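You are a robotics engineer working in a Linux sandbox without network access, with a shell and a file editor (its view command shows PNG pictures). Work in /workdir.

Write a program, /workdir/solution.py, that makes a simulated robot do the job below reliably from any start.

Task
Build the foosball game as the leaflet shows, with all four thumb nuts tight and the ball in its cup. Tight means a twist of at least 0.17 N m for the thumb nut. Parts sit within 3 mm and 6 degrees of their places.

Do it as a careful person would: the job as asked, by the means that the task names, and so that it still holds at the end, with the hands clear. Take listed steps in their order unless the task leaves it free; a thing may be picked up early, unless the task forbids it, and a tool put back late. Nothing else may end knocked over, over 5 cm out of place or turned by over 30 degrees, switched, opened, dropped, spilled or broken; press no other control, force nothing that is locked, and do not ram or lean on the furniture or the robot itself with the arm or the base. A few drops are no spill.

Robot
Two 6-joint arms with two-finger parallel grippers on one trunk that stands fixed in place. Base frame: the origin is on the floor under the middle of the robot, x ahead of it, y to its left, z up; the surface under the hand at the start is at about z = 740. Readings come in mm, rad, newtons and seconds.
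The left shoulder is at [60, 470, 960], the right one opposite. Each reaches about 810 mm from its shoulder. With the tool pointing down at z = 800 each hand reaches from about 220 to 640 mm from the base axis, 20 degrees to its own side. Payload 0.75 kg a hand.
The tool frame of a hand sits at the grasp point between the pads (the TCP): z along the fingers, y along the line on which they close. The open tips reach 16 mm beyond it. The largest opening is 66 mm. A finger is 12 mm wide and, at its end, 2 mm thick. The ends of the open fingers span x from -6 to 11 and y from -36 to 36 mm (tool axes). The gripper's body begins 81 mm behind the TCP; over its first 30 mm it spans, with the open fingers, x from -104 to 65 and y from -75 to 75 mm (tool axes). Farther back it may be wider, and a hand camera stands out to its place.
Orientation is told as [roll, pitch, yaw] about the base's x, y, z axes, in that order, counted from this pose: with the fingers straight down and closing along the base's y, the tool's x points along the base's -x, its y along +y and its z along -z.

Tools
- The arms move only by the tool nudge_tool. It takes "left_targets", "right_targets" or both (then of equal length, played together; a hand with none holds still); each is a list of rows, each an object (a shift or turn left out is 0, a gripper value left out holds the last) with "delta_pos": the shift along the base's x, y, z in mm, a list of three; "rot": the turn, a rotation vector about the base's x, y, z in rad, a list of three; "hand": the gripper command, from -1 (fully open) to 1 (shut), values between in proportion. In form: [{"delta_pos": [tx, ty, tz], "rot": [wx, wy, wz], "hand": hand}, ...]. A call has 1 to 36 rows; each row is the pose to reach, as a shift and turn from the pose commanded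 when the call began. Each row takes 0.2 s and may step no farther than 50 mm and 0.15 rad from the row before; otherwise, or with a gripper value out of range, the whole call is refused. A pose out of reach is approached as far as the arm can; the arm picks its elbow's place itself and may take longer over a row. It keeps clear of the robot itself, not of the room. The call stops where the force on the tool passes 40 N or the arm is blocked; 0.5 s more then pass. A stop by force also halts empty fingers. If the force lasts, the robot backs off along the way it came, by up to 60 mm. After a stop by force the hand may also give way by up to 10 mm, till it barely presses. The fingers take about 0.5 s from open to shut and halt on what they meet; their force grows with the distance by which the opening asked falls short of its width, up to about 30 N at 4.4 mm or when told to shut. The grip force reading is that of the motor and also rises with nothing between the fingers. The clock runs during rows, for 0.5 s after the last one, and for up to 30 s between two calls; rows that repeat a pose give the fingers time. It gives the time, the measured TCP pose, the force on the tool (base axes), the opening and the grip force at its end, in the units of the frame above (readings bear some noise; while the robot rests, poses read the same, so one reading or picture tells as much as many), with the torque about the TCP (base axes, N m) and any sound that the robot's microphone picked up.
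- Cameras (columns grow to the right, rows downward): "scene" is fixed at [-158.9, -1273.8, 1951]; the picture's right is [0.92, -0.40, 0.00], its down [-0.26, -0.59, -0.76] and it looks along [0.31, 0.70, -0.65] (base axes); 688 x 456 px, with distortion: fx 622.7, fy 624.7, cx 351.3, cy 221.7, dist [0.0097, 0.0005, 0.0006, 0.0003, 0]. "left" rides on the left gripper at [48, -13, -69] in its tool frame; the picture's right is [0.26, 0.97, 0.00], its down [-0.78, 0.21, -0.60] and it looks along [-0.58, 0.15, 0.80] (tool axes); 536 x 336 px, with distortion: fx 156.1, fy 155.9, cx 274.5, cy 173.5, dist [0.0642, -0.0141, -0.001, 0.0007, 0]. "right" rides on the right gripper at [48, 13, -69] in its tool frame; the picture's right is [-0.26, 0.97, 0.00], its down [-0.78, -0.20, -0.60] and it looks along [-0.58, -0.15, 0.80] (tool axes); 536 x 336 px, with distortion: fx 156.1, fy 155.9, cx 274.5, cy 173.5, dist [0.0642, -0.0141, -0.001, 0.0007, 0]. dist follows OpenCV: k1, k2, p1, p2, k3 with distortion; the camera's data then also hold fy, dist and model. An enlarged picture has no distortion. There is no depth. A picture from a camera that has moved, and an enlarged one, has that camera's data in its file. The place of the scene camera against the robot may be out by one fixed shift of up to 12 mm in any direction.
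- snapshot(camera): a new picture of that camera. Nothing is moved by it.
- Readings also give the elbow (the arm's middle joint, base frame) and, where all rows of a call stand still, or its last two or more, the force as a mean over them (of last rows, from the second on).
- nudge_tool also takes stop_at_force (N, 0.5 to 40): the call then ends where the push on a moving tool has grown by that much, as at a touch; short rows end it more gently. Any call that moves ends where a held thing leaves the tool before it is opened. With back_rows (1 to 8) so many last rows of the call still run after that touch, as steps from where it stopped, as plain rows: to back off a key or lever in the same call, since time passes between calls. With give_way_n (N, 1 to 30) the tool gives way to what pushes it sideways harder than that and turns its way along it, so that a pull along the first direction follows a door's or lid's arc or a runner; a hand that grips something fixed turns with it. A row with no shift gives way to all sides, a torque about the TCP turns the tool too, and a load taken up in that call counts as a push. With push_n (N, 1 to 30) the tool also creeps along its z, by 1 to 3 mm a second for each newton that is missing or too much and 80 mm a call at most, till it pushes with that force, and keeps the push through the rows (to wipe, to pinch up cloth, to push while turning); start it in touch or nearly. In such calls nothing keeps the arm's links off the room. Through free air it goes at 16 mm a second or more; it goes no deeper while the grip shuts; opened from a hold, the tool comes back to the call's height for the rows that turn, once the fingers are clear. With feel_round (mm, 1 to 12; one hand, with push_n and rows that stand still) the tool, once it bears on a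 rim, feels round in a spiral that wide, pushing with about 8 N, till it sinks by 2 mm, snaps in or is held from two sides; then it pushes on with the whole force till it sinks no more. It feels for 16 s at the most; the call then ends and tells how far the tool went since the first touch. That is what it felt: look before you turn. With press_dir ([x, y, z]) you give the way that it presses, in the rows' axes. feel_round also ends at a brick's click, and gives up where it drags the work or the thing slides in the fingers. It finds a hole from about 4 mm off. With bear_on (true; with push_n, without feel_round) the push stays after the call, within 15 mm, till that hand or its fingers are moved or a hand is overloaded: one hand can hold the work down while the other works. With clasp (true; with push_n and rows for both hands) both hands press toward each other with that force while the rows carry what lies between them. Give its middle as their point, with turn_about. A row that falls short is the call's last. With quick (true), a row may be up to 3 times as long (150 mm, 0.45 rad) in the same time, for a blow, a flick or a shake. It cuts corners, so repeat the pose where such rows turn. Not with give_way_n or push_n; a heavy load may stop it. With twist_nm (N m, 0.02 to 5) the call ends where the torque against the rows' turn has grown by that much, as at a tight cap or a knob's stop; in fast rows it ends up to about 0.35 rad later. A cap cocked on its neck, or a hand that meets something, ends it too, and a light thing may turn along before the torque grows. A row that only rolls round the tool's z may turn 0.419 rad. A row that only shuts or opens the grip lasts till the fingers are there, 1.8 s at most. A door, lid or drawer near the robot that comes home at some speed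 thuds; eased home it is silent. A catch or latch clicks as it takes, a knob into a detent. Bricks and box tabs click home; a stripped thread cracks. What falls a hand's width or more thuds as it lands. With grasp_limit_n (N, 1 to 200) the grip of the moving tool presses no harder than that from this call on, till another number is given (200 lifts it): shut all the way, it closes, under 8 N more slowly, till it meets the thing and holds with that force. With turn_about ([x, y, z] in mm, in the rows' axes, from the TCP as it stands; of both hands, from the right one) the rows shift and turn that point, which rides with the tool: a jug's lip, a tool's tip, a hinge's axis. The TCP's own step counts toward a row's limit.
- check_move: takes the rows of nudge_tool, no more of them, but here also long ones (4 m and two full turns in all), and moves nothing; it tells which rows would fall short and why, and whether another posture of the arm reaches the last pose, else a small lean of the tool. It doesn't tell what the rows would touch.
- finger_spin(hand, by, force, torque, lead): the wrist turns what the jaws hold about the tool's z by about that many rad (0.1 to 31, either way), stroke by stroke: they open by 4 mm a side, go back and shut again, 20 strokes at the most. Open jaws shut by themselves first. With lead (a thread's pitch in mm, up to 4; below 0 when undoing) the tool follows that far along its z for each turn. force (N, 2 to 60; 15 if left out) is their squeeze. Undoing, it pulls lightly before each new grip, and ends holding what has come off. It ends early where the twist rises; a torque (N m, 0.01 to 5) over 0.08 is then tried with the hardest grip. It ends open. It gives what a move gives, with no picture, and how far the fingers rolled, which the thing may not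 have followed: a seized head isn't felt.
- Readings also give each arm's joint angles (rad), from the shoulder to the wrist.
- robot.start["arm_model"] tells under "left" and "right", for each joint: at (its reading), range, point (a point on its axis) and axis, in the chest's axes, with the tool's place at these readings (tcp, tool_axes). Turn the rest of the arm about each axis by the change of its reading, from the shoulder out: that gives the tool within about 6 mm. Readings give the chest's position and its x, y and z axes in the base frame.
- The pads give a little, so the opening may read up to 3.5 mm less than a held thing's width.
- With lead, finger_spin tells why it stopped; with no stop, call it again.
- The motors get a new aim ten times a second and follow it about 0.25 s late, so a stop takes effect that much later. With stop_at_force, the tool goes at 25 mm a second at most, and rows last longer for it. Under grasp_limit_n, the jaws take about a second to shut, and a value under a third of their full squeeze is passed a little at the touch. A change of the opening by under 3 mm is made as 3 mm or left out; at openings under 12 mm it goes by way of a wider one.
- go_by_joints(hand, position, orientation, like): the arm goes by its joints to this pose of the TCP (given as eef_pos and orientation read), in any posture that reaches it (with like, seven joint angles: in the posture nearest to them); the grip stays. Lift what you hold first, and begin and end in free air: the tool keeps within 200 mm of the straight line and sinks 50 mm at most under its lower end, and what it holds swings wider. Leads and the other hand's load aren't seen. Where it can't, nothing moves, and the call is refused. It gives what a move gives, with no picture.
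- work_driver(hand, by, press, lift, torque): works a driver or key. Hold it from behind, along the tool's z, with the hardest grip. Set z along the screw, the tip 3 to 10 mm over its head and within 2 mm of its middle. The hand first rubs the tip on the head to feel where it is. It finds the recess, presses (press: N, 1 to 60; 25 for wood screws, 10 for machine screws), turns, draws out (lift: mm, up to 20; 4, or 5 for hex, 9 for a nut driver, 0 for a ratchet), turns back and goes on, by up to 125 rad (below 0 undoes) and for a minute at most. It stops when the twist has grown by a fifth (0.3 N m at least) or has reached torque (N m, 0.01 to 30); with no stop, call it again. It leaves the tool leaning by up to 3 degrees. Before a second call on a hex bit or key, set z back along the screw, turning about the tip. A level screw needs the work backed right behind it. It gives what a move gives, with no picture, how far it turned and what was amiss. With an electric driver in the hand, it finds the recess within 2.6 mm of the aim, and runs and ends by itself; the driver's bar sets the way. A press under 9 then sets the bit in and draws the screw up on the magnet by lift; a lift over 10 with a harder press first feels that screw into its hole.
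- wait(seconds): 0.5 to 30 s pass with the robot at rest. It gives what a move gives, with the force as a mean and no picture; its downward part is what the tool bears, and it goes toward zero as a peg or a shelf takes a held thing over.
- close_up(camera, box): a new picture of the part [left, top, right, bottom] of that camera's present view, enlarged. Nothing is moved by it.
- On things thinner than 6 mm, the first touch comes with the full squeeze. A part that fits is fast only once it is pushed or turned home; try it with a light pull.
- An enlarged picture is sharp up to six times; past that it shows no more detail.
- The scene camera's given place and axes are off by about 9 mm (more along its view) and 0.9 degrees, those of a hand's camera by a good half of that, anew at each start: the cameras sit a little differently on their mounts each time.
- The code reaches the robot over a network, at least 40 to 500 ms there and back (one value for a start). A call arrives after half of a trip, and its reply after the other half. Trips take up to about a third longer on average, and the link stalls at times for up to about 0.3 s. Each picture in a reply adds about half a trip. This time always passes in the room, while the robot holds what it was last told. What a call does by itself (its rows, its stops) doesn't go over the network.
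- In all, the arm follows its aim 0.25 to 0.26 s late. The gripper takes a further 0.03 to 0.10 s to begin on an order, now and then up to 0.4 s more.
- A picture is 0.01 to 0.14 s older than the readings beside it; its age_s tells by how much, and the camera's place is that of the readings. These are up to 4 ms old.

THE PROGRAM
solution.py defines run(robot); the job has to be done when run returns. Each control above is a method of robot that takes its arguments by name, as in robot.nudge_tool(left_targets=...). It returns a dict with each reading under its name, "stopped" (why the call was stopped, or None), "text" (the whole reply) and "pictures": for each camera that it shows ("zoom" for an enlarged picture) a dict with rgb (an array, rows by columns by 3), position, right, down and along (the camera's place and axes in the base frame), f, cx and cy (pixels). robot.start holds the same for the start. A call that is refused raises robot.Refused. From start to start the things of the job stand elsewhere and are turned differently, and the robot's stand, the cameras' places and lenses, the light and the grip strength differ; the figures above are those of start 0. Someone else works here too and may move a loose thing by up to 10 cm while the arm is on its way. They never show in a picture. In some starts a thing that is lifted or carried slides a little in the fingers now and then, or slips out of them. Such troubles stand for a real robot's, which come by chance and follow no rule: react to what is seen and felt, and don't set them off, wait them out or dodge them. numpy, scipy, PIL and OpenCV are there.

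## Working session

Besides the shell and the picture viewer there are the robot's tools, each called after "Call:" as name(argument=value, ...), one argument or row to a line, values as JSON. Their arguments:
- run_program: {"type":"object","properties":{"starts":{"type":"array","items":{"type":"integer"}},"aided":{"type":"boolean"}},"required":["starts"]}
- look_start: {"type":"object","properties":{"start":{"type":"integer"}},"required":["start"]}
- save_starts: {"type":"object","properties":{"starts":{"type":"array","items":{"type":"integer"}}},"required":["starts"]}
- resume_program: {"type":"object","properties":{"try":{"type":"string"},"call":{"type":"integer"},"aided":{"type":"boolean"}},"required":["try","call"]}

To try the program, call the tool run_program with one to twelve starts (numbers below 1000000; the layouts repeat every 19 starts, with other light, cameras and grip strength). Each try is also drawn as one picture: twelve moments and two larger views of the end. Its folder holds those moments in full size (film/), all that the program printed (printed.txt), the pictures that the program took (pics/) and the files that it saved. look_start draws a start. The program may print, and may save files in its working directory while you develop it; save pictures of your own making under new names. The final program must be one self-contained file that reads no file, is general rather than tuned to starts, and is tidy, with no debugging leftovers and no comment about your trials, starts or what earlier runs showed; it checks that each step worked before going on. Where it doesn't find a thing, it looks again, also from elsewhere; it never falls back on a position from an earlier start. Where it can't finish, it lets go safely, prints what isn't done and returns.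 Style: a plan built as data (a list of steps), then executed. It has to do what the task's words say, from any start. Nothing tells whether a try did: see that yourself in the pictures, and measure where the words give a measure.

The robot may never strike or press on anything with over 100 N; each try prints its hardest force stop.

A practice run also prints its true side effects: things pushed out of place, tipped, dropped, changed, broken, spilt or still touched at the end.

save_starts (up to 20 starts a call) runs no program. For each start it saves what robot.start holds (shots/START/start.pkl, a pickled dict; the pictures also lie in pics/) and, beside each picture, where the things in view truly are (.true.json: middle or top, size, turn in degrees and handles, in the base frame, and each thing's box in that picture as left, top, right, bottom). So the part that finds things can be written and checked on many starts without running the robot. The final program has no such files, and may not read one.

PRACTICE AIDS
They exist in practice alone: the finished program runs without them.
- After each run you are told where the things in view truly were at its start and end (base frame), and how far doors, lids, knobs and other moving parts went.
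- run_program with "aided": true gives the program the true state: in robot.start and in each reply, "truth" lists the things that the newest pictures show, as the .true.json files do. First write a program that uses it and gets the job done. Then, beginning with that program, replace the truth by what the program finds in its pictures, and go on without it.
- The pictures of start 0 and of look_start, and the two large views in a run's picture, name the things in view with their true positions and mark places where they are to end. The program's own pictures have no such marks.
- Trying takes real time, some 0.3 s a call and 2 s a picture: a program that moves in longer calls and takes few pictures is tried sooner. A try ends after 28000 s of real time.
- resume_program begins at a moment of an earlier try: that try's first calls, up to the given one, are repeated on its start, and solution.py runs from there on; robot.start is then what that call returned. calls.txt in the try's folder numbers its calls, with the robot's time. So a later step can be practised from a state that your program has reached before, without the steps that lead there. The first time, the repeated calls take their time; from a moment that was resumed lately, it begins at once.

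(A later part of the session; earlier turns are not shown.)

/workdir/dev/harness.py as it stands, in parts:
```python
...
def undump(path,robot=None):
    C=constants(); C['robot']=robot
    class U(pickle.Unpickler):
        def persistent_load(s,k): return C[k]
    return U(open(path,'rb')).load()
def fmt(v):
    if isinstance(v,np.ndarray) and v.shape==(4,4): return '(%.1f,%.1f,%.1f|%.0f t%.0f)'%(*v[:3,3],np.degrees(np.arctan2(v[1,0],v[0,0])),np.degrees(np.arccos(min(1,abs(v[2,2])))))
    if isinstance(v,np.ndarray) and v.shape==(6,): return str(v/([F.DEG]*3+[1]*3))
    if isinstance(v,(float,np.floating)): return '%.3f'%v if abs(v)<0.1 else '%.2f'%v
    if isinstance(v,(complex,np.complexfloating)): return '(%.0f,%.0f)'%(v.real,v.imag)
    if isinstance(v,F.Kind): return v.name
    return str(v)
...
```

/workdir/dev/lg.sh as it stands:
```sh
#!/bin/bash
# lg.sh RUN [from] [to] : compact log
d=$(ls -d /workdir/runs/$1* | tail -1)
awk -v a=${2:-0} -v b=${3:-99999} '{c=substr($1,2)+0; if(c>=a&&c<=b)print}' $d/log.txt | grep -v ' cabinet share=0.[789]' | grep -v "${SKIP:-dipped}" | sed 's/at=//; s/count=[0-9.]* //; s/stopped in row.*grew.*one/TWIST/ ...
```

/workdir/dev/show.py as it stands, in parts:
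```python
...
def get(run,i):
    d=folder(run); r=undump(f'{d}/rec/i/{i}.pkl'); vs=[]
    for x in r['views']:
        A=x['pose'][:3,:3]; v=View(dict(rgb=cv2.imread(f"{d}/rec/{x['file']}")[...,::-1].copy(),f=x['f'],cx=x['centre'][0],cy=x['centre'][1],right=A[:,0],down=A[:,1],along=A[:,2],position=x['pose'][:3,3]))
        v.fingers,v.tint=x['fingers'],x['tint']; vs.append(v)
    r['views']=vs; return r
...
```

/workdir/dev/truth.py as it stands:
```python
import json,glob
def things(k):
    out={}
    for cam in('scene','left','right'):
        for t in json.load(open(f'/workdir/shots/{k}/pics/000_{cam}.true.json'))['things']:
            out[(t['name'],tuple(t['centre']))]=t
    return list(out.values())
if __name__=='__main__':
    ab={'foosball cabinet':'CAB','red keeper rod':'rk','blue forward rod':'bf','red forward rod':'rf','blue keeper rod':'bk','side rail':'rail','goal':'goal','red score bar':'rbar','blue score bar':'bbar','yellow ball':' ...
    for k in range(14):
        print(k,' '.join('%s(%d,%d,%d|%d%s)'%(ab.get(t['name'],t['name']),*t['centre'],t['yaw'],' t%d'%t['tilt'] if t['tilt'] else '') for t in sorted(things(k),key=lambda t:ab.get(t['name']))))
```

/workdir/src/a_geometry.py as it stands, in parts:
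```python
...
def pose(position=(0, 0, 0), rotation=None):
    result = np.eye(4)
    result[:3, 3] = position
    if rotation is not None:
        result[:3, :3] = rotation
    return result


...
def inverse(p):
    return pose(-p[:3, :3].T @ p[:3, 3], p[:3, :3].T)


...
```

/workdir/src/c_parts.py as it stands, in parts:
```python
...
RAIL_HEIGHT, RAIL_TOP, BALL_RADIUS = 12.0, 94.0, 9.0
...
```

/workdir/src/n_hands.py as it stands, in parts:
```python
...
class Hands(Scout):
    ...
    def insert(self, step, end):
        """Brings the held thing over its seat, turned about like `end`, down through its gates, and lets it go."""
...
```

View /tmp/m.png

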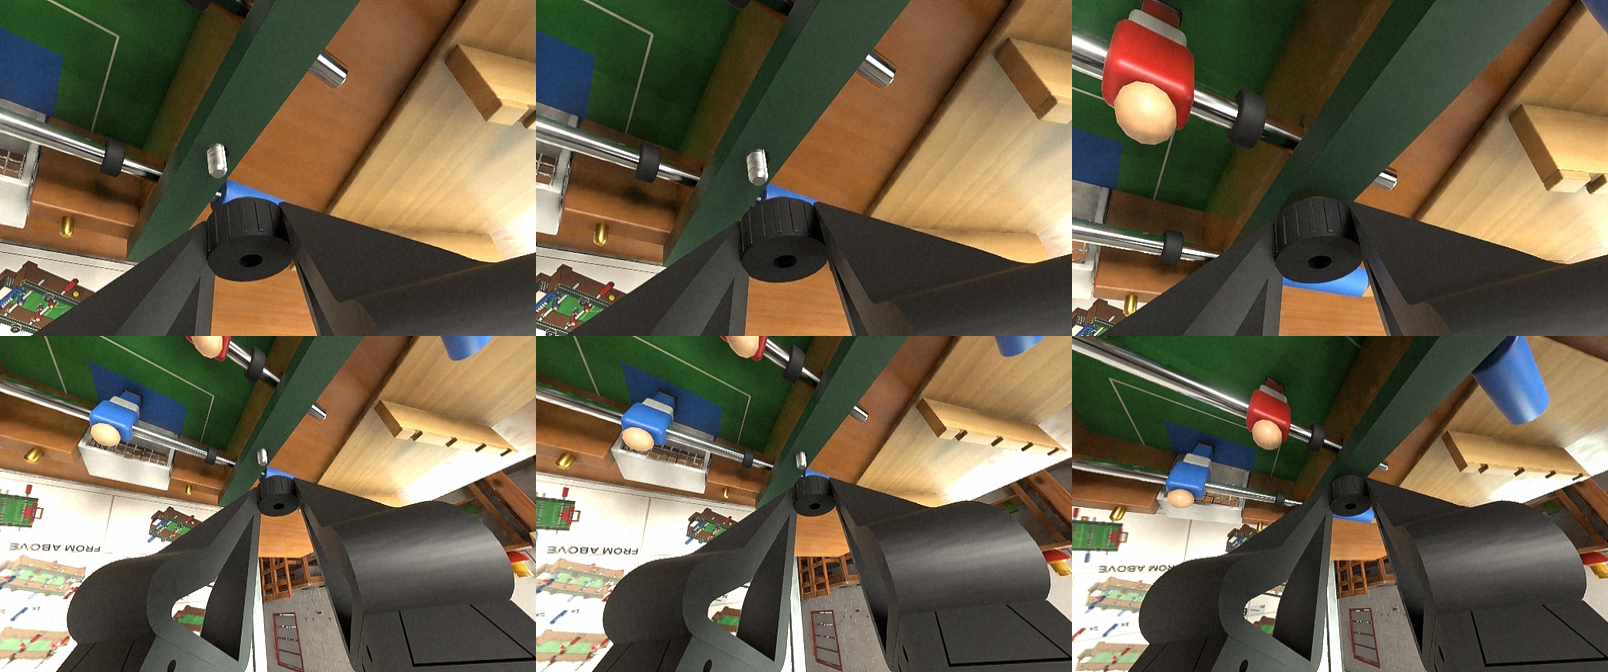

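```bash
cd /workdir; python3 dev/show.py 035 63p,65p,67p 0.9; SKIP='dipped' W=150 dev/lg.sh 035 880 921
```

```text
c884 t1331 #58 thumb nut s=0.78 (465.9,62.0,839.4|-135 t0)
c884 t1331 seated miss=[[-0.2, 0.1, -0.7], [-0.2, 0.0, -0.6]] s=0.78
c887 t1337 #60 thumb nut s=0.84 (463.9,62.1,838.7|-1 t1)
c892 t1346 nut height=6.00 miss=[ 0. 0.28 -0.11 0.15 0.72 -1.16] opening=22.90
c893 t1350 stroke stopped=None angle=2.78 moment=[-0.03, -0.11, -0.01]
c898 t1355 #62 thumb nut s=0.70 (463.4,62.7,838.4|-0 t1)
c901 t1361 nut height=5.11 miss=[-0.1 0.06 0.19 0.15 -0.07 0.6 ] opening=22.90
c902 t1364 stroke stopped=None angle=2.79 moment=[0.04, -0.26, 0.05]
c907 t1370 #64 thumb nut s=0.71 (463.2,62.8,837.1|-0 t1)
c911 t1378 nut height=3.99 miss=[ 0.09 0.12 0.02 -0.03 0.34 -0.61] opening=22.60
c912 t1382 stroke stopped=None angle=2.79 moment=[0.42, -0.01, 0.0]
c917 t1387 #66 thumb nut s=0.72 (462.1,64.3,835.5|0 t1)
c919 t1391 nut height=2.98 miss=[-0.02 -0.13 -0.05 -0.09 0.28 -0.66] opening=21.70
c920 t1395 stroke stopped=None angle=2.79 moment=[-0.23, -0.37, -0.01]
```

View /tmp/m.png

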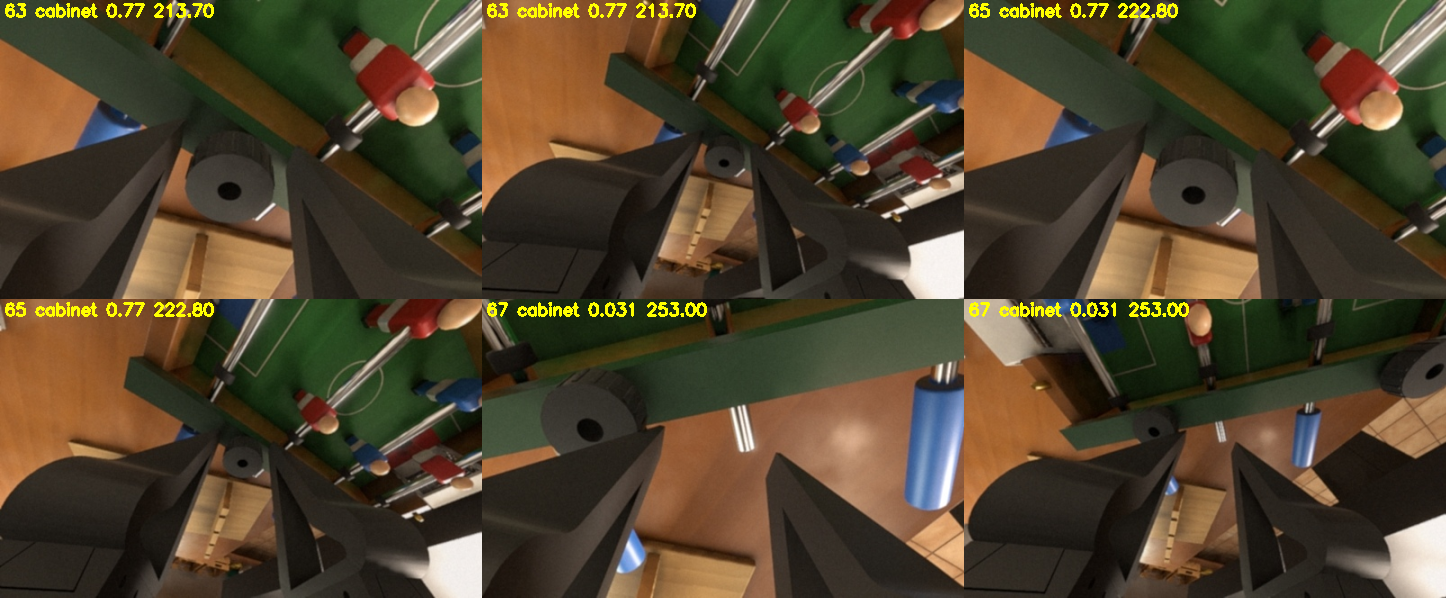

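```bash
cd /workdir; cat src/c_parts.py; grep -n "NUT_GRIP" src/*.py | head -3; python3 - <<'E'
import sys; sys.path.insert(0,'dev'); sys.argv=['x']
from show import *
b=undump('/workdir/runs/035_start3/ck838.pkl'); arm=b.arms[0]
for i in (59,61,63,65,67):
    r=get('035',i); v=r['views'][0]; tool=v.pose@inverse(arm.mount); cab=r['bodies'][0][1]
    print(i,'tool',fmt(tool),'cab',fmt(cab),'tip over rail', (inverse(cab)@tool)[2,3]-16-RAIL_TOP)
E
```

```text
# ---------------------------------------------------------------- the parts

TABLE = 740.0
BOARD = 8.0
WALL_TOP, PITCH_LEVEL, POCKET_FLOOR, ROD_LEVEL, CUP_FLOOR = 82.0, 28.0, 25.0, 73.7, 56.4
STUD, STUD_TOP, PIN_TOP = (70.0, 79.0), 103.0, 91.0
RAIL_HEIGHT, RAIL_TOP, BALL_RADIUS = 12.0, 94.0, 9.0
SIDES = (-1, 1)


def cabinet_shape():
    """x runs to the blue end, the cup hangs on the -y side, the origin is on the table."""
    top, pitch = WALL_TOP, PITCH_LEVEL
    solids = [box("pitch", (-135.3, 135.3), (-73, 73), (24, pitch)), box("wood", (-135, 135), (-73, 73), (16, 24)),
              box("wood", (-13.3, 13.3), (-111.7, -108.2), (53, 63.5), 0.6),
              box("wood", (-13.3, 13.3), (-88.5, -84), (53, 63.5), 0.6),
              box("wood", (-13.3, 13.3), (-111.7, -84), (53, CUP_FLOOR), 0.6)]
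    lines = [painted_line([(0, -73, pitch), (0, 73, pitch)], 1.2), painted_circle(EZ * pitch, 24, 1.2)]
    cuts = [-147] + [x + s * 4.35 for x in (-105, -35, 35, 105) for s in SIDES] + [147]
    for s in SIDES:
        wall = (s * 72.9, s * 85)
        solids += [box("wood", (-147, 147), wall, (15.6, 70.6), 1.0),
                   box("red" if s < 0 else "blue", (s * 102.45, s * 135.3), (-29.4, 29.4), (27, pitch + 0.05)),
                   box("wood", (s * 135, s * 174.4), (-33.3, 33.3), (18, POCKET_FLOOR), 1.0),
                   box("wood", (s * 168.5, s * 174.4), (-33.3, 33.3), (23, 33.6), 1.0),
                   box("wood", (s * 9.8, s * 13.3), (-111.7, -84), (53, 63.5), 0.6)]
        for a, b in zip(cuts[::2], cuts[1::2]):
            profile = ((a, 68), (b, 68), (a, top - 2.2), (b, top - 2.2), (a + 2.2, top), (b - 2.2, top))
            solids.append(hull("wood", [(x, y, z) for y in wall for x, z in profile], 0.5))
        lines.append(painted_line([(s * x, y, pitch) for x, y in
                                   ((135, 46.65), (83.7, 46.65), (83.7, -46.65), (135, -46.65))], 1.2))
        for t in SIDES:
            stud = np.array([s * STUD[0], t * STUD[1], 0])
            solids += [box("wood", (s * 134.8, s * 147), (t * 27.7, t * 76), (15.6, top), 1.0),
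                       box("wood", (s * 145, s * 174.4), (t * 27.5, t * 33.3), (23, 33.6), 1.0),
                       box("wood", (s * 122, s * 147), (t * 60, t * 85), (0, 16), 1.0),
                       cylinder("steel", stud + EZ * (top - 1), stud + EZ * STUD_TOP, 3.05, 1.0),
                       cylinder("brass", (s * 141, t * 43, top - 1), (s * 141, t * 43, PIN_TOP), 2.55, 2.0)]
    return Shape(solids, lines)


def goal_shape():
    """Open toward -x."""
    solids = [box("white", (-16, 16), (-27, 27), heights, 0.6) for heights in ((0, 3), (47, 50))]
    solids.append(box("net", (14, 15.5), (-24, 24), (3, 47)))
    for s in SIDES:
        solids.append(box("net", (-13, 13), (s * 25, s * 26.5), (3, 47)))
        solids += [box("white", (t * 13, t * 16), (s * 24, s * 27), (1, 49), 0.6) for t in SIDES]
    return Shape(solids)


def nut_shape():
    return Shape([cylinder("black", EZ * 4.8, EZ * 16, 12.2, 0.2), cylinder("brass", EZ * 0, EZ * 4.8, 7.7, 0.2),
                  cylinder("hole", EZ * -0.05, EZ * 16.05, 3.25)])


def bar_shape(colour):
    """Along x."""
    solids = [box(colour, (-54, 54), (-8, 8), (0, 10.8), 0.8), cylinder("steel", (-33, 0, 19.5), (33, 0, 19.5), 1.2)]
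    for s in SIDES:
        solids += [box(colour, (s * 30.8, s * 34.8), (-2.6, 2.6), (10, 25), 0.6),
                   cylinder("hole", (s * 43, 0, -0.05), (s * 43, 0, 10.85), 3.0)]
    solids += [cylinder("white", (x - 3.9, 0, 19.5), (x + 3.9, 0, 19.5), 5, 3.8) for x in range(-18, 19, 9)]
    return Shape(solids)


def rail_shape():
    return Shape([box("rail", (-147, 147), (-9, 9), (0, RAIL_HEIGHT), 0.8)]
                 + [cylinder("hole", (s * STUD[0], 0, -0.05), (s * STUD[0], 0, RAIL_HEIGHT + 0.05), 3.4) for s in SIDES])


def rod_shape(colour, men):
    """Along x with the handle at -x; the origin is on the axis, between the bumpers."""
    solids = [cylinder("steel", EX * -107, EX * 111, 3.25, 0.3), cylinder(colour, EX * -159, EX * -107, 8.3, 1.5)]
    solids += [cylinder("black", EX * (s * 54.2), EX * (s * 60.6), 6.55, 1.0) for s in SIDES]
    for x in men:
        solids += [box(colour, (x - 8.75, x + 8.75), (-5.8, 5.8), (-13.5, 8.1), 2.0),
                   box("white", (x - 7, x + 7), (-5.05, 5.05), (-24.3, -12.5), 1.5),
                   box(colour, (x - 4.45, x + 4.45), (-3.6, 3.6), (-37.5, -23.5), 1.0),
                   box("black", (x - 4.9, x + 4.9), (-4.25, 4.25), (-41.8, -37.1), 1.0), sphere("skin", (x, 0, 14.3), 6)]
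    return Shape(solids)


def tray_shape():
    solids = [box("board", (-160, 160), (-109, 109), (0, BOARD), 0.5), box("board", (124, 146), (-51, -29), (7, 13), 0.5)]
    solids += [box("board", (s * 89, s * 101), (33, 98), (7, 16), 0.5) for s in SIDES]
    solids += [cylinder("board", (x, y, 7), (x, y, 20), 2.2) for x in (-128, -83) for y in (-12, -68)]
    return Shape(solids)


def rack_shape():
    return Shape([box("board", (-160, 160), (-108, 108), (0, BOARD), 0.5)]
                 + [box("board", (s * 71, s * 81), (-100, 100), (7, 61), 0.5) for s in SIDES])


def leaflet_shape():
    """It faces -x and leans back on a flat foot; the origin is under its lower edge."""
    return Shape([hull("white", [(x + d, y, z) for x, z in ((0, 1), (140, 266)) for y in (-210, 210) for d in (0, 4)]),
                  box("net", (4, 190), (-210, 210), (0, 2))])


def finger_shape(margin=0.0):
    """The finger on the +y side, with its tip's inner face at y = 0."""
    m = margin
    return Shape([hull("finger", [(x, y, 16 + m) for x in (-2.2 - m, 7.6 + m) for y in (-m, 1.7 + m)]
                       + [(x, y, -44) for x in (-21.4 - m, 20.5 + m) for y in (4.7 - m, 25 + m)])])


CABINET = cabinet_shape()
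FINGER, FINGER_SHADOW = finger_shape(), finger_shape(1.5)
src/l_station.py:9:NUT_GRIP = 17.5
src/l_station.py:62:        return cls([(arm, step.seat[None, :3, 3] + EZ * (NUT_GRIP + arm.link.hand), np.zeros(1)) for arm in arms])
src/n_hands.py:268:        tool = pose(nut.pose[:3, 3] + EZ * NUT_GRIP, swing(arm.tool[:3, 2], -EZ) @ arm.tool[:3, :3])
59 tool (468.9,63.7,876.1|-68 t2) cab (393.1,-17.0,739.1|-1 t0) tip over rail 27.439143927313353
61 tool (461.5,61.2,853.5|-68 t1) cab (392.9,-16.7,739.5|-0 t0) tip over rail 4.170475515617227
63 tool (462.3,61.8,851.3|-68 t1) cab (392.7,-16.5,739.3|-0 t0) tip over rail 2.1386026066282966
65 tool (462.0,62.2,850.8|-68 t1) cab (392.6,-16.0,739.0|0 t1) tip over rail 2.284789777857668
67 tool (441.2,41.2,857.1|-71 t2) cab (394.2,-15.2,740.9|-1 t0) tip over rail 6.2935030716383835
```

```bash
cd /workdir; cat src/l_station.py dev/ed.py dev/lg.sh; python3 dev/truth.py | cut -c1-220 | head -40
```

```text
# ---------------------------------------------------------------- where the cabinet should stand
#
# The arms don't reach every seat where the cabinet first stands, so a hand draws it by a stud or pin.
# A station is the cabinet's centre, as a complex number, and its yaw.

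TOW_STEP, TOW_REACH, TOW_RADIUS = 15.0, 655.0, 150.0
NUT_GRIP = 17.5


def flat(points):
    return points[..., 0] + 1j * points[..., 1]


def station_of(place):
    return np.array([flat(place[:3, 3])]), np.array([yaw_of(place)])


def towed(centres, yaws, pins, shifts):
    """The stations after pins are drawn by small shifts: the cabinet trails behind them on its feet."""
    levers = pins * np.exp(1j * yaws)
    turned = yaws + (levers.conjugate() * shifts).imag / (TOW_RADIUS ** 2 + np.abs(levers) ** 2)
    return centres + levers + shifts - pins * np.exp(1j * turned), turned


@functools.lru_cache(maxsize=None)
def ways_into(step):
    """The grasps, tool poses in the cabinet's frame and costs with which a step's thing can be seated."""
    frame = flat_pose(500, 0, TABLE)
    there = [(s.kind.shape, frame @ s.seat) for s in PLAN if s.stage <= step.stage and s is not step]
    grasps = grasps_of(step.kind)
    grasp, tools, costs = Ends(None, grasps, *seatings(step.kind, frame @ step.release), Relief([(CABINET, frame)] + there)).all
    good = np.isfinite(costs)
    return grasp[good], inverse(frame) @ tools[good], (costs + grasps.costs[grasp])[good]


class Need:
    """What one piece of work costs at each station. Its options are (arm, wrists in the cabinet's frame, costs)."""

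    def __init__(self, options):
        self.options = []
        for arm, wrists, costs in options:
            order = np.argsort(costs)
            kept = order[np.unique(np.rint(wrists[order, :2] / 22), axis=0, return_index=True)[1]]
            kept = kept[costs[kept] < costs.min() + 7]
            self.options.append((arm.link, wrists[kept], costs[kept]))

    @classmethod
    def to_seat(cls, step, arms, table):
        grasp, tools, costs = ways_into(step)
        kind, options = step.kind, []
        relay = np.full(len(grasps_of(kind).tools), RELAY_COST + (2 if kind.shape.reach < 100 else 7))
        scenes = [(thing.pose @ kind.twins, table.relief(thing)) for thing in table.loose if thing.kind is kind]
        for arm in arms:
            picks = np.min([relay] + [Ends(arm, grasps_of(kind), poses, 0.0, relief).cost for poses, relief in scenes], axis=0)
            options.append((arm, arm.link.wrist(tools) + EZ * 27, costs + picks[grasp]))
        return cls(options)

    @classmethod
    def to_tighten(cls, step, arms):
        return cls([(arm, step.seat[None, :3, 3] + EZ * (NUT_GRIP + arm.link.hand), np.zeros(1)) for arm in arms])

    def cost(self, centres, yaws):
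        best = np.full(len(centres), np.inf)
        for link, wrists, costs in self.options:
            across = np.abs(centres[:, None] + np.exp(1j * yaws)[:, None] * flat(wrists) - flat(link.shoulder))
            spare = link.longest - np.hypot(across, TABLE + wrists[:, 2] - link.shoulder[2])
            best = np.minimum(best, (costs + np.interp(spare, (-400, -3, 3, 18), (100, 25, 1.2, 0))).min(1))
        return best


class Hazards:
    """What it costs that the cabinet, with its rods, comes near other things or near the table's edge."""

    SIDE = np.r_[np.linspace(-147, 147, 25) + 85j, 147 + 1j * np.linspace(-85, 85, 14), 174 + 1j * np.linspace(-33, 33, 6),
                 160 + 33j, 160 - 33j]
    FOOT = np.array([147 + 85j, 122 + 85j, 147 + 60j, 122 + 60j])
    OUTLINES = ((5, np.r_[FOOT, -FOOT, FOOT.conj(), -FOOT.conj()]), (13, np.r_[SIDE, -SIDE]), (50, np.array([-10, 10]) - 112j),
                (63, flat(grid((-105, 35), (-160, -140, -120))) * np.array([[1], [-1]])))

    def __init__(self, table):
        heights = table.relief(*table.assembly, *table.loose).layers[0]
        parts = Relief([thing.body for thing in table.loose if thing not in table.inside()]).layers[MARGINS.index(16)]
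        heights[parts > Relief([]).layers[MARGINS.index(16)]] = np.inf
        self.edge, self.maps = table.edge, []
        for level, _ in self.OUTLINES:
            clear = (heights < TABLE + level).astype(np.uint8)
            outside, inside = (CELL * cv2.distanceTransform(mask, cv2.DIST_L2, 5) for mask in (clear, 1 - clear))
            self.maps.append(5 * np.exp(-outside / 4) + inside)

    def cost(self, centres, yaws):
        turns, worst = np.exp(1j * yaws)[:, None], []
        for (_, outline), prices in zip(self.OUTLINES, self.maps):
            cells = (centres[:, None] + turns * outline.ravel() - flat(MAP_ORIGIN)) / CELL + (0.5 + 0.5j)
            worst.append(prices[cells.real.astype(int).clip(0, MAP_SIZE[0] - 1), cells.imag.astype(int).clip(0, MAP_SIZE[1] - 1)].max(1))
        feet = centres[:, None] + turns * flat(block((-134.5, -72.5), (134.5, 72.5)))
        inset = (feet.real - self.edge[0] - self.edge[1] * feet.imag).min(1)
        return np.max(worst, axis=0) + np.interp(inset, (-100, 0, 8, 20), (200, 5, 0.6, 0))


def plan_tow(table, arms, needs, pulls=0, held=None):
    """The first pull (pin, shift) of the best series of pulls, or None if the cabinet best stays.

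    The first of the needs has to be met; for the others it could be moved again.
    The more `pulls` have been made, the more another has to gain. `held` is a pin in the hand.
    """
    def burden(centres, yaws):
        later = [np.interp(need.cost(centres, yaws), (0, 7, 25, 100), (0, 7, 8, 16)) for need in needs[1:]]
        return 2 * needs[0].cost(centres, yaws) + sum(later) + 2 * hazards.cost(centres, yaws)

    hazards = Hazards(table)
    tops = apply(table.cabinet.pose, PINS)
    free = np.nonzero(table.relief().under(tops) < tops[:, 2] + 1)[0]
    moves = [(pin, TOW_STEP * np.exp(1j * heading * DEG)) for pin in free for heading in range(0, 360, 30)]
    centres, yaws = station_of(table.cabinet.pose)
    spent, firsts, seen = np.array([0.1 * pulls if pulls else 3.0]), None, {}
    best = burden(centres, yaws)[0] - 0.3, None
    for _ in range(10 if moves else 0):
        pins, shifts = (np.tile(column, len(centres)) for column in zip(*moves))
        centres, yaws, spent = (np.repeat(v, len(moves)) for v in (centres, yaws, spent))
        spent = spent + (1.0 if firsts is not None else 1.0 * (pins != held))
        begin, reached = centres + flat(PINS[pins]) * np.exp(1j * yaws), []
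        for count in range(1, 7):
            centres, yaws = towed(centres, yaws, flat(PINS[pins]), shifts)
            stretch = np.min([np.maximum(np.abs(begin - flat(arm.link.shoulder)),
                                         np.abs(begin + count * shifts - flat(arm.link.shoulder))) for arm in arms], axis=0)
            spent = spent + 0.1 + hazards.cost(centres, yaws) + np.where(stretch > TOW_REACH, 1e3, 0)
            first = np.c_[pins, count * shifts] if firsts is None else np.repeat(firsts, len(moves), 0)
            reached.append((centres, yaws, spent, first))
        centres, yaws, spent, firsts = map(np.concatenate, zip(*reached))
        cells = np.rint(np.c_[centres.real / 9, centres.imag / 9, yaws / (4 * DEG)]) @ (1, 1e3, 1e6)
        order = np.argsort(spent)
        order = order[spent[order] < min(best[0], 1e3)]
        kept = np.array([k for k in order[np.unique(cells[order], return_index=True)[1]] if spent[k] < seen.get(cells[k], 1e3)], int)
        if not len(kept):
            break
        seen.update(zip(cells[kept], spent[kept]))
        totals = spent[kept] + burden(centres[kept], yaws[kept])
        kept = kept[np.argsort(totals)[:120]]
        centres, yaws, spent, firsts = centres[kept], yaws[kept], spent[kept], firsts[kept]
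        if totals.min() < best[0]:
            best = totals.min(), (int(firsts[0, 0].real), firsts[0, 1])
            record("tow", None, total=best[0], spent=spent[0], goal=(centres[0], yaws[0]))
    return best[1]
def sub(f,a,b):
    import glob
    p=glob.glob('/workdir/src/'+f+'*.py')[0]; s=open(p).read(); assert s.count(a)==1,(f,a[:60],s.count(a)); open(p,'w').write(s.replace(a,b))
def between(f,a,b,new):
    import glob
    p=glob.glob('/workdir/src/'+f+'*.py')[0]; s=open(p).read(); assert s.count(a)==1,(f,a,s.count(a)); i=s.index(a); j=s.index(b,i+1) if b else len(s); open(p,'w').write(s[:i]+new+s[j:])
#!/bin/bash
# lg.sh RUN [from] [to] : compact log
d=$(ls -d /workdir/runs/$1* | tail -1)
awk -v a=${2:-0} -v b=${3:-99999} '{c=substr($1,2)+0; if(c>=a&&c<=b)print}' $d/log.txt | grep -v ' cabinet share=0.[789]' | grep -v "${SKIP:-dipped}" | sed 's/at=//; s/count=[0-9.]* //; s/stopped in row.*grew.*one/TWIST/; s/quality=/q=/; s/share=/s=/; s/kind=//; s/  */ /g; s/-0\. /0 /g' | cut -c1-${W:-170}
0 CAB(446,-6,791|-179) ball(535,-370,758|-90) bbar(488,-373,760|0) bf(403,444,771|-79) bk(415,225,787|90 t9) goal(378,-340,773|-90) goal(378,-406,773|-90) nut(308,-450,750|-9 t14) nut(272,-398,756|-90) nut(317,-342,756|-
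1 CAB(466,2,791|-16) ball(568,-306,757|86) bbar(538,-323,760|0) bf(492,384,787|88) bk(489,279,787|88 t9) goal(428,-290,773|-90) goal(428,-356,773|-90) nut(322,-371,756|109) nut(592,-385,756|148) nut(263,-248,751|100 t90)
2 CAB(456,30,791|175) ball(528,-315,758|-97) bbar(481,-312,760|-6) bf(411,390,787|101) bk(431,287,787|101 t9) goal(376,-267,773|-96) goal(368,-333,773|-96) nut(270,-257,756|-96) nut(260,-327,756|5) nut(277,-390,748|0) nu
3 CAB(470,-64,791|7) ball(585,-370,758|-90) bbar(547,-424,760|174) bf(464,334,787|108) bk(496,234,787|108 t9) goal(302,-342,773|-11) goal(423,-465,768|71 t19) nut(316,-454,748|141) nut(452,-345,756|71) nut(384,-370,756|3
4 CAB(482,-52,791|170) ball(495,-363,757|-124) bbar(538,-373,760|0) bf(396,435,771|-94) bk(466,207,787|91 t9) goal(428,-340,773|-90) goal(428,-406,773|-90) nut(322,-342,756|-90) nut(322,-398,756|-90) nut(367,-342,756|-90
5 CAB(546,20,791|-178) ball(631,-264,758|-91) bbar(584,-265,760|-1) bf(552,415,787|81) bk(536,311,787|81 t9) goal(475,-229,773|-91) goal(473,-295,773|-91) nut(369,-229,756|-91) nut(357,-351,748|48) nut(414,-345,751|-7 t9
6 CAB(439,52,791|8) ball(531,-404,749|-42) bbar(526,-351,760|78) bf(407,375,787|84) bk(397,271,787|84 t9) goal(378,-290,773|-90) goal(391,-410,770|165 t12) nut(296,-284,756|31) nut(272,-348,756|-90) nut(360,-336,756|-50)
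7 CAB(420,-17,791|-90) ball(535,-370,758|-90) bbar(488,-373,760|0) bf(413,343,787|87) bk(407,238,787|87 t9) goal(378,-340,773|-90) goal(378,-406,773|-90) nut(272,-342,756|-90) nut(273,-454,748|12) nut(533,-438,756|117) n
8 CAB(446,-68,791|-95) ball(535,-420,758|-90) bbar(489,-478,760|-173) bf(420,293,787|88) bk(417,188,787|88 t9) goal(378,-390,773|-90) goal(391,-482,773|134) nut(260,-408,756|-68) nut(264,-503,748|-154) nut(313,-500,750|-
9 CAB(601,-65,791|174) ball(687,-451,749|151) bbar(667,-390,760|-89) bf(581,347,787|93) bk(586,242,787|93 t9) goal(528,-340,773|-90) goal(525,-396,773|-176) nut(425,-367,756|-168) nut(453,-458,751|-175 t90) nut(504,-454,
10 CAB(534,-66,791|-88) ball(554,-457,757|31) bbar(562,-408,760|-96) bf(518,278,787|86) bk(511,173,787|86 t9) goal(469,-397,773|164) goal(478,-456,773|-90) nut(373,-486,756|178) nut(384,-383,756|100) nut(630,-507,751|-10
11 CAB(451,25,791|-177) ball(316,-222,757|-134) bbar(494,-252,760|-178) bf(419,428,787|98) bk(433,324,787|98 t9) goal(379,-230,773|-88) goal(381,-296,773|-88) nut(273,-236,756|-88) nut(275,-292,756|-88) nut(322,-277,756|
12 CAB(572,112,791|-10) ball(694,-209,758|-89) bbar(647,-212,760|1) bf(575,511,787|90) bk(576,406,787|90 t9) goal(537,-181,773|-89) goal(538,-247,773|-89) nut(612,-304,748|-1) nut(413,-304,748|-124) nut(415,-213,756|-150
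13 CAB(466,-43,791|-172) ball(408,-499,749|95) bbar(562,-414,760|-3) bf(460,331,787|103) bk(484,228,787|103 t9) goal(454,-375,773|-93) goal(460,-434,773|2) nut(348,-372,756|-93) nut(342,-469,756|-58) nut(393,-374,756|-93
```

```bash
cd /workdir; cat runs/032*/log.txt runs/033*/log.txt runs/034*/log.txt runs/035*/log.txt | grep -E 'wring|stroke stopped=s| nut height=(-|0|1)' | sed 's/stopped in row.*angle/STOP angle/' | cut -c1-130
```

```text
c564 t863 nut height=1.55 miss=[ 0.22 -0.41 -0.42 -0.23 -0.59 -0.4 ] opening=21.70
c565 t867 stroke stopped=STOP angle=2.35 moment=[0.29, -0.17, -0.47]
c574 t879 nut height=0.41 miss=[-0.2  -0.36  1.63  1.69  0.47  1.35] opening=22.30
c575 t880 wring twist=0.36 lag=0.26 opening=22.60
c576 t881 wring twist=0.28 lag=0.23 opening=22.00
c667 t1023 nut height=1.81 miss=[ 0.08  0.02 -0.52  0.7   0.29 -0.21] opening=21.40
c676 t1038 nut height=0.95 miss=[-0.03  0.03 -0.46 -0.07 -0.3  -0.81] opening=21.70
c677 t1042 stroke stopped=STOP angle=1.95 moment=[-0.16, 0.05, -0.44]
c686 t1054 nut height=0.54 miss=[-0.55 -0.84  1.96  3.76  0.25  8.12] opening=21.40
c687 t1055 wring twist=0.26 lag=0.18 opening=21.10
c688 t1056 wring twist=0.33 lag=0.22 opening=21.10
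c689 t1057 wring twist=0.27 lag=0.20 opening=21.10
c801 t1219 nut height=1.76 miss=[-0.26  0.09 -0.01 -0.05 -0.8  -0.44] opening=21.40
c809 t1233 nut height=1.16 miss=[ 0.1  -0.17 -0.3   0.08  0.04 -0.09] opening=22.00
c816 t1243 nut height=0.33 miss=[-0.08  0.13  0.4  -0.21 -0.42  0.07] opening=21.70
c817 t1244 wring twist=0.060 lag=0.054 opening=21.40
c818 t1245 wring twist=0.000 lag=0.058 opening=21.40
c819 t1246 wring twist=0.060 lag=0.050 opening=21.40
c820 t1250 stroke stopped=STOP angle=2.29 moment=[-0.27, -0.07, -0.19]
c829 t1262 nut height=-0.099 miss=[-0.18  0.28  0.36 -0.22  0.04  0.87] opening=22.90
c830 t1263 wring twist=0.31 lag=0.23 opening=22.90
c831 t1264 wring twist=0.20 lag=0.14 opening=22.60
c832 t1266 wring twist=0.10 lag=0.069 opening=21.70
c833 t1267 wring twist=0.23 lag=0.19 opening=21.10
c834 t1268 wring twist=0.45 lag=0.39 opening=21.40
c835 t1269 wring twist=0.62 lag=0.57 opening=21.40
c984 t1496 nut height=1.74 miss=[-0.02 -0.06 -0.16  0.01 -0.42 -0.28] opening=22.60
c994 t1512 nut height=1.84 miss=[-0.13  0.08  0.09 -0.12  0.44 -0.29] opening=21.70
c1003 t1527 nut height=0.87 miss=[ 0.18  0.13  0.12 -0.23  0.29 -0.94] opening=21.40
c1004 t1532 stroke stopped=STOP angle=1.02 moment=[-0.23, -0.07, -0.26]
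c1013 t1544 nut height=0.69 miss=[-0.25 -0.34 -0.01  2.44 -3.07  9.56] opening=21.40
c1014 t1545 wring twist=0.34 lag=0.33 opening=21.40
c1015 t1546 wring twist=0.41 lag=0.34 opening=21.40
```

```bash
cd /workdir; SKIP=zzz W=200 dev/lg.sh 035 995 1016 | sed 's/side=.*bias/bias/'
```

```text
c995 t1516 stroke stopped=None angle=2.79 moment=[-0.03, -0.35, -0.01]
c1000 t1522 #83 thumb nut s=0.74 (452.9,83.2,833.4|36 t1)
c1001 t1524 dipped miss=[-0.02 0.03 -0.18 -0.94 0.08 -1.03] joints=[-0.05 -0.11 0.41 -0.04 -0.29 0.14] bias=[ 0.05 0.11 1.52 1.35 -1.46 1.38]
c1002 t1526 dipped miss=[ 0.08 0.08 0.23 -0.63 -0.12 -0.83] joints=[-0.05 0.06 0.06 0 0 -0.29] bias=[ 0.07 0.16 1.36 1.36 -1.35 1.33]
c1003 t1527 nut height=0.87 miss=[ 0.18 0.13 0.12 -0.23 0.29 -0.94] opening=21.40
c1004 t1532 reply stopped=TWIST
c1004 t1532 stroke stopped=TWIST angle=1.02 moment=[-0.23, -0.07, -0.26]
c1009 t1537 #85 thumb nut s=0.73 (453.2,83.2,833.4|36 t1)
c1010 t1539 dipped miss=[ 0.62 0.36 0.82 4.83 -0.32 3.43] joints=[ 0.26 1.4 -3.32 0.19 2.61 -0.6 ] bias=[ 0.1 0.13 1.33 1.37 -1.35 1.44]
c1011 t1541 dipped miss=[ 0.15 0.33 0.13 4.04 -1.83 7.01] joints=[ 0.2 1. -3.26 -0.12 2.6 0.09] bias=[-0.1 -0.62 2.08 1.22 -2.1 1.89]
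c1012 t1543 dipped miss=[-0.32 -0.32 0.23 3.64 -2.66 10.15] joints=[ 0.07 0.16 -2.29 -0.01 1.67 -0.15] bias=[-0.25 -1.37 2.83 1.31 -2.85 1.83]
c1013 t1544 nut height=0.69 miss=[-0.25 -0.34 -0.01 2.44 -3.07 9.56] opening=21.40
c1014 t1545 wring twist=0.34 lag=0.33 opening=21.40
c1015 t1546 wring twist=0.41 lag=0.34 opening=21.40
```

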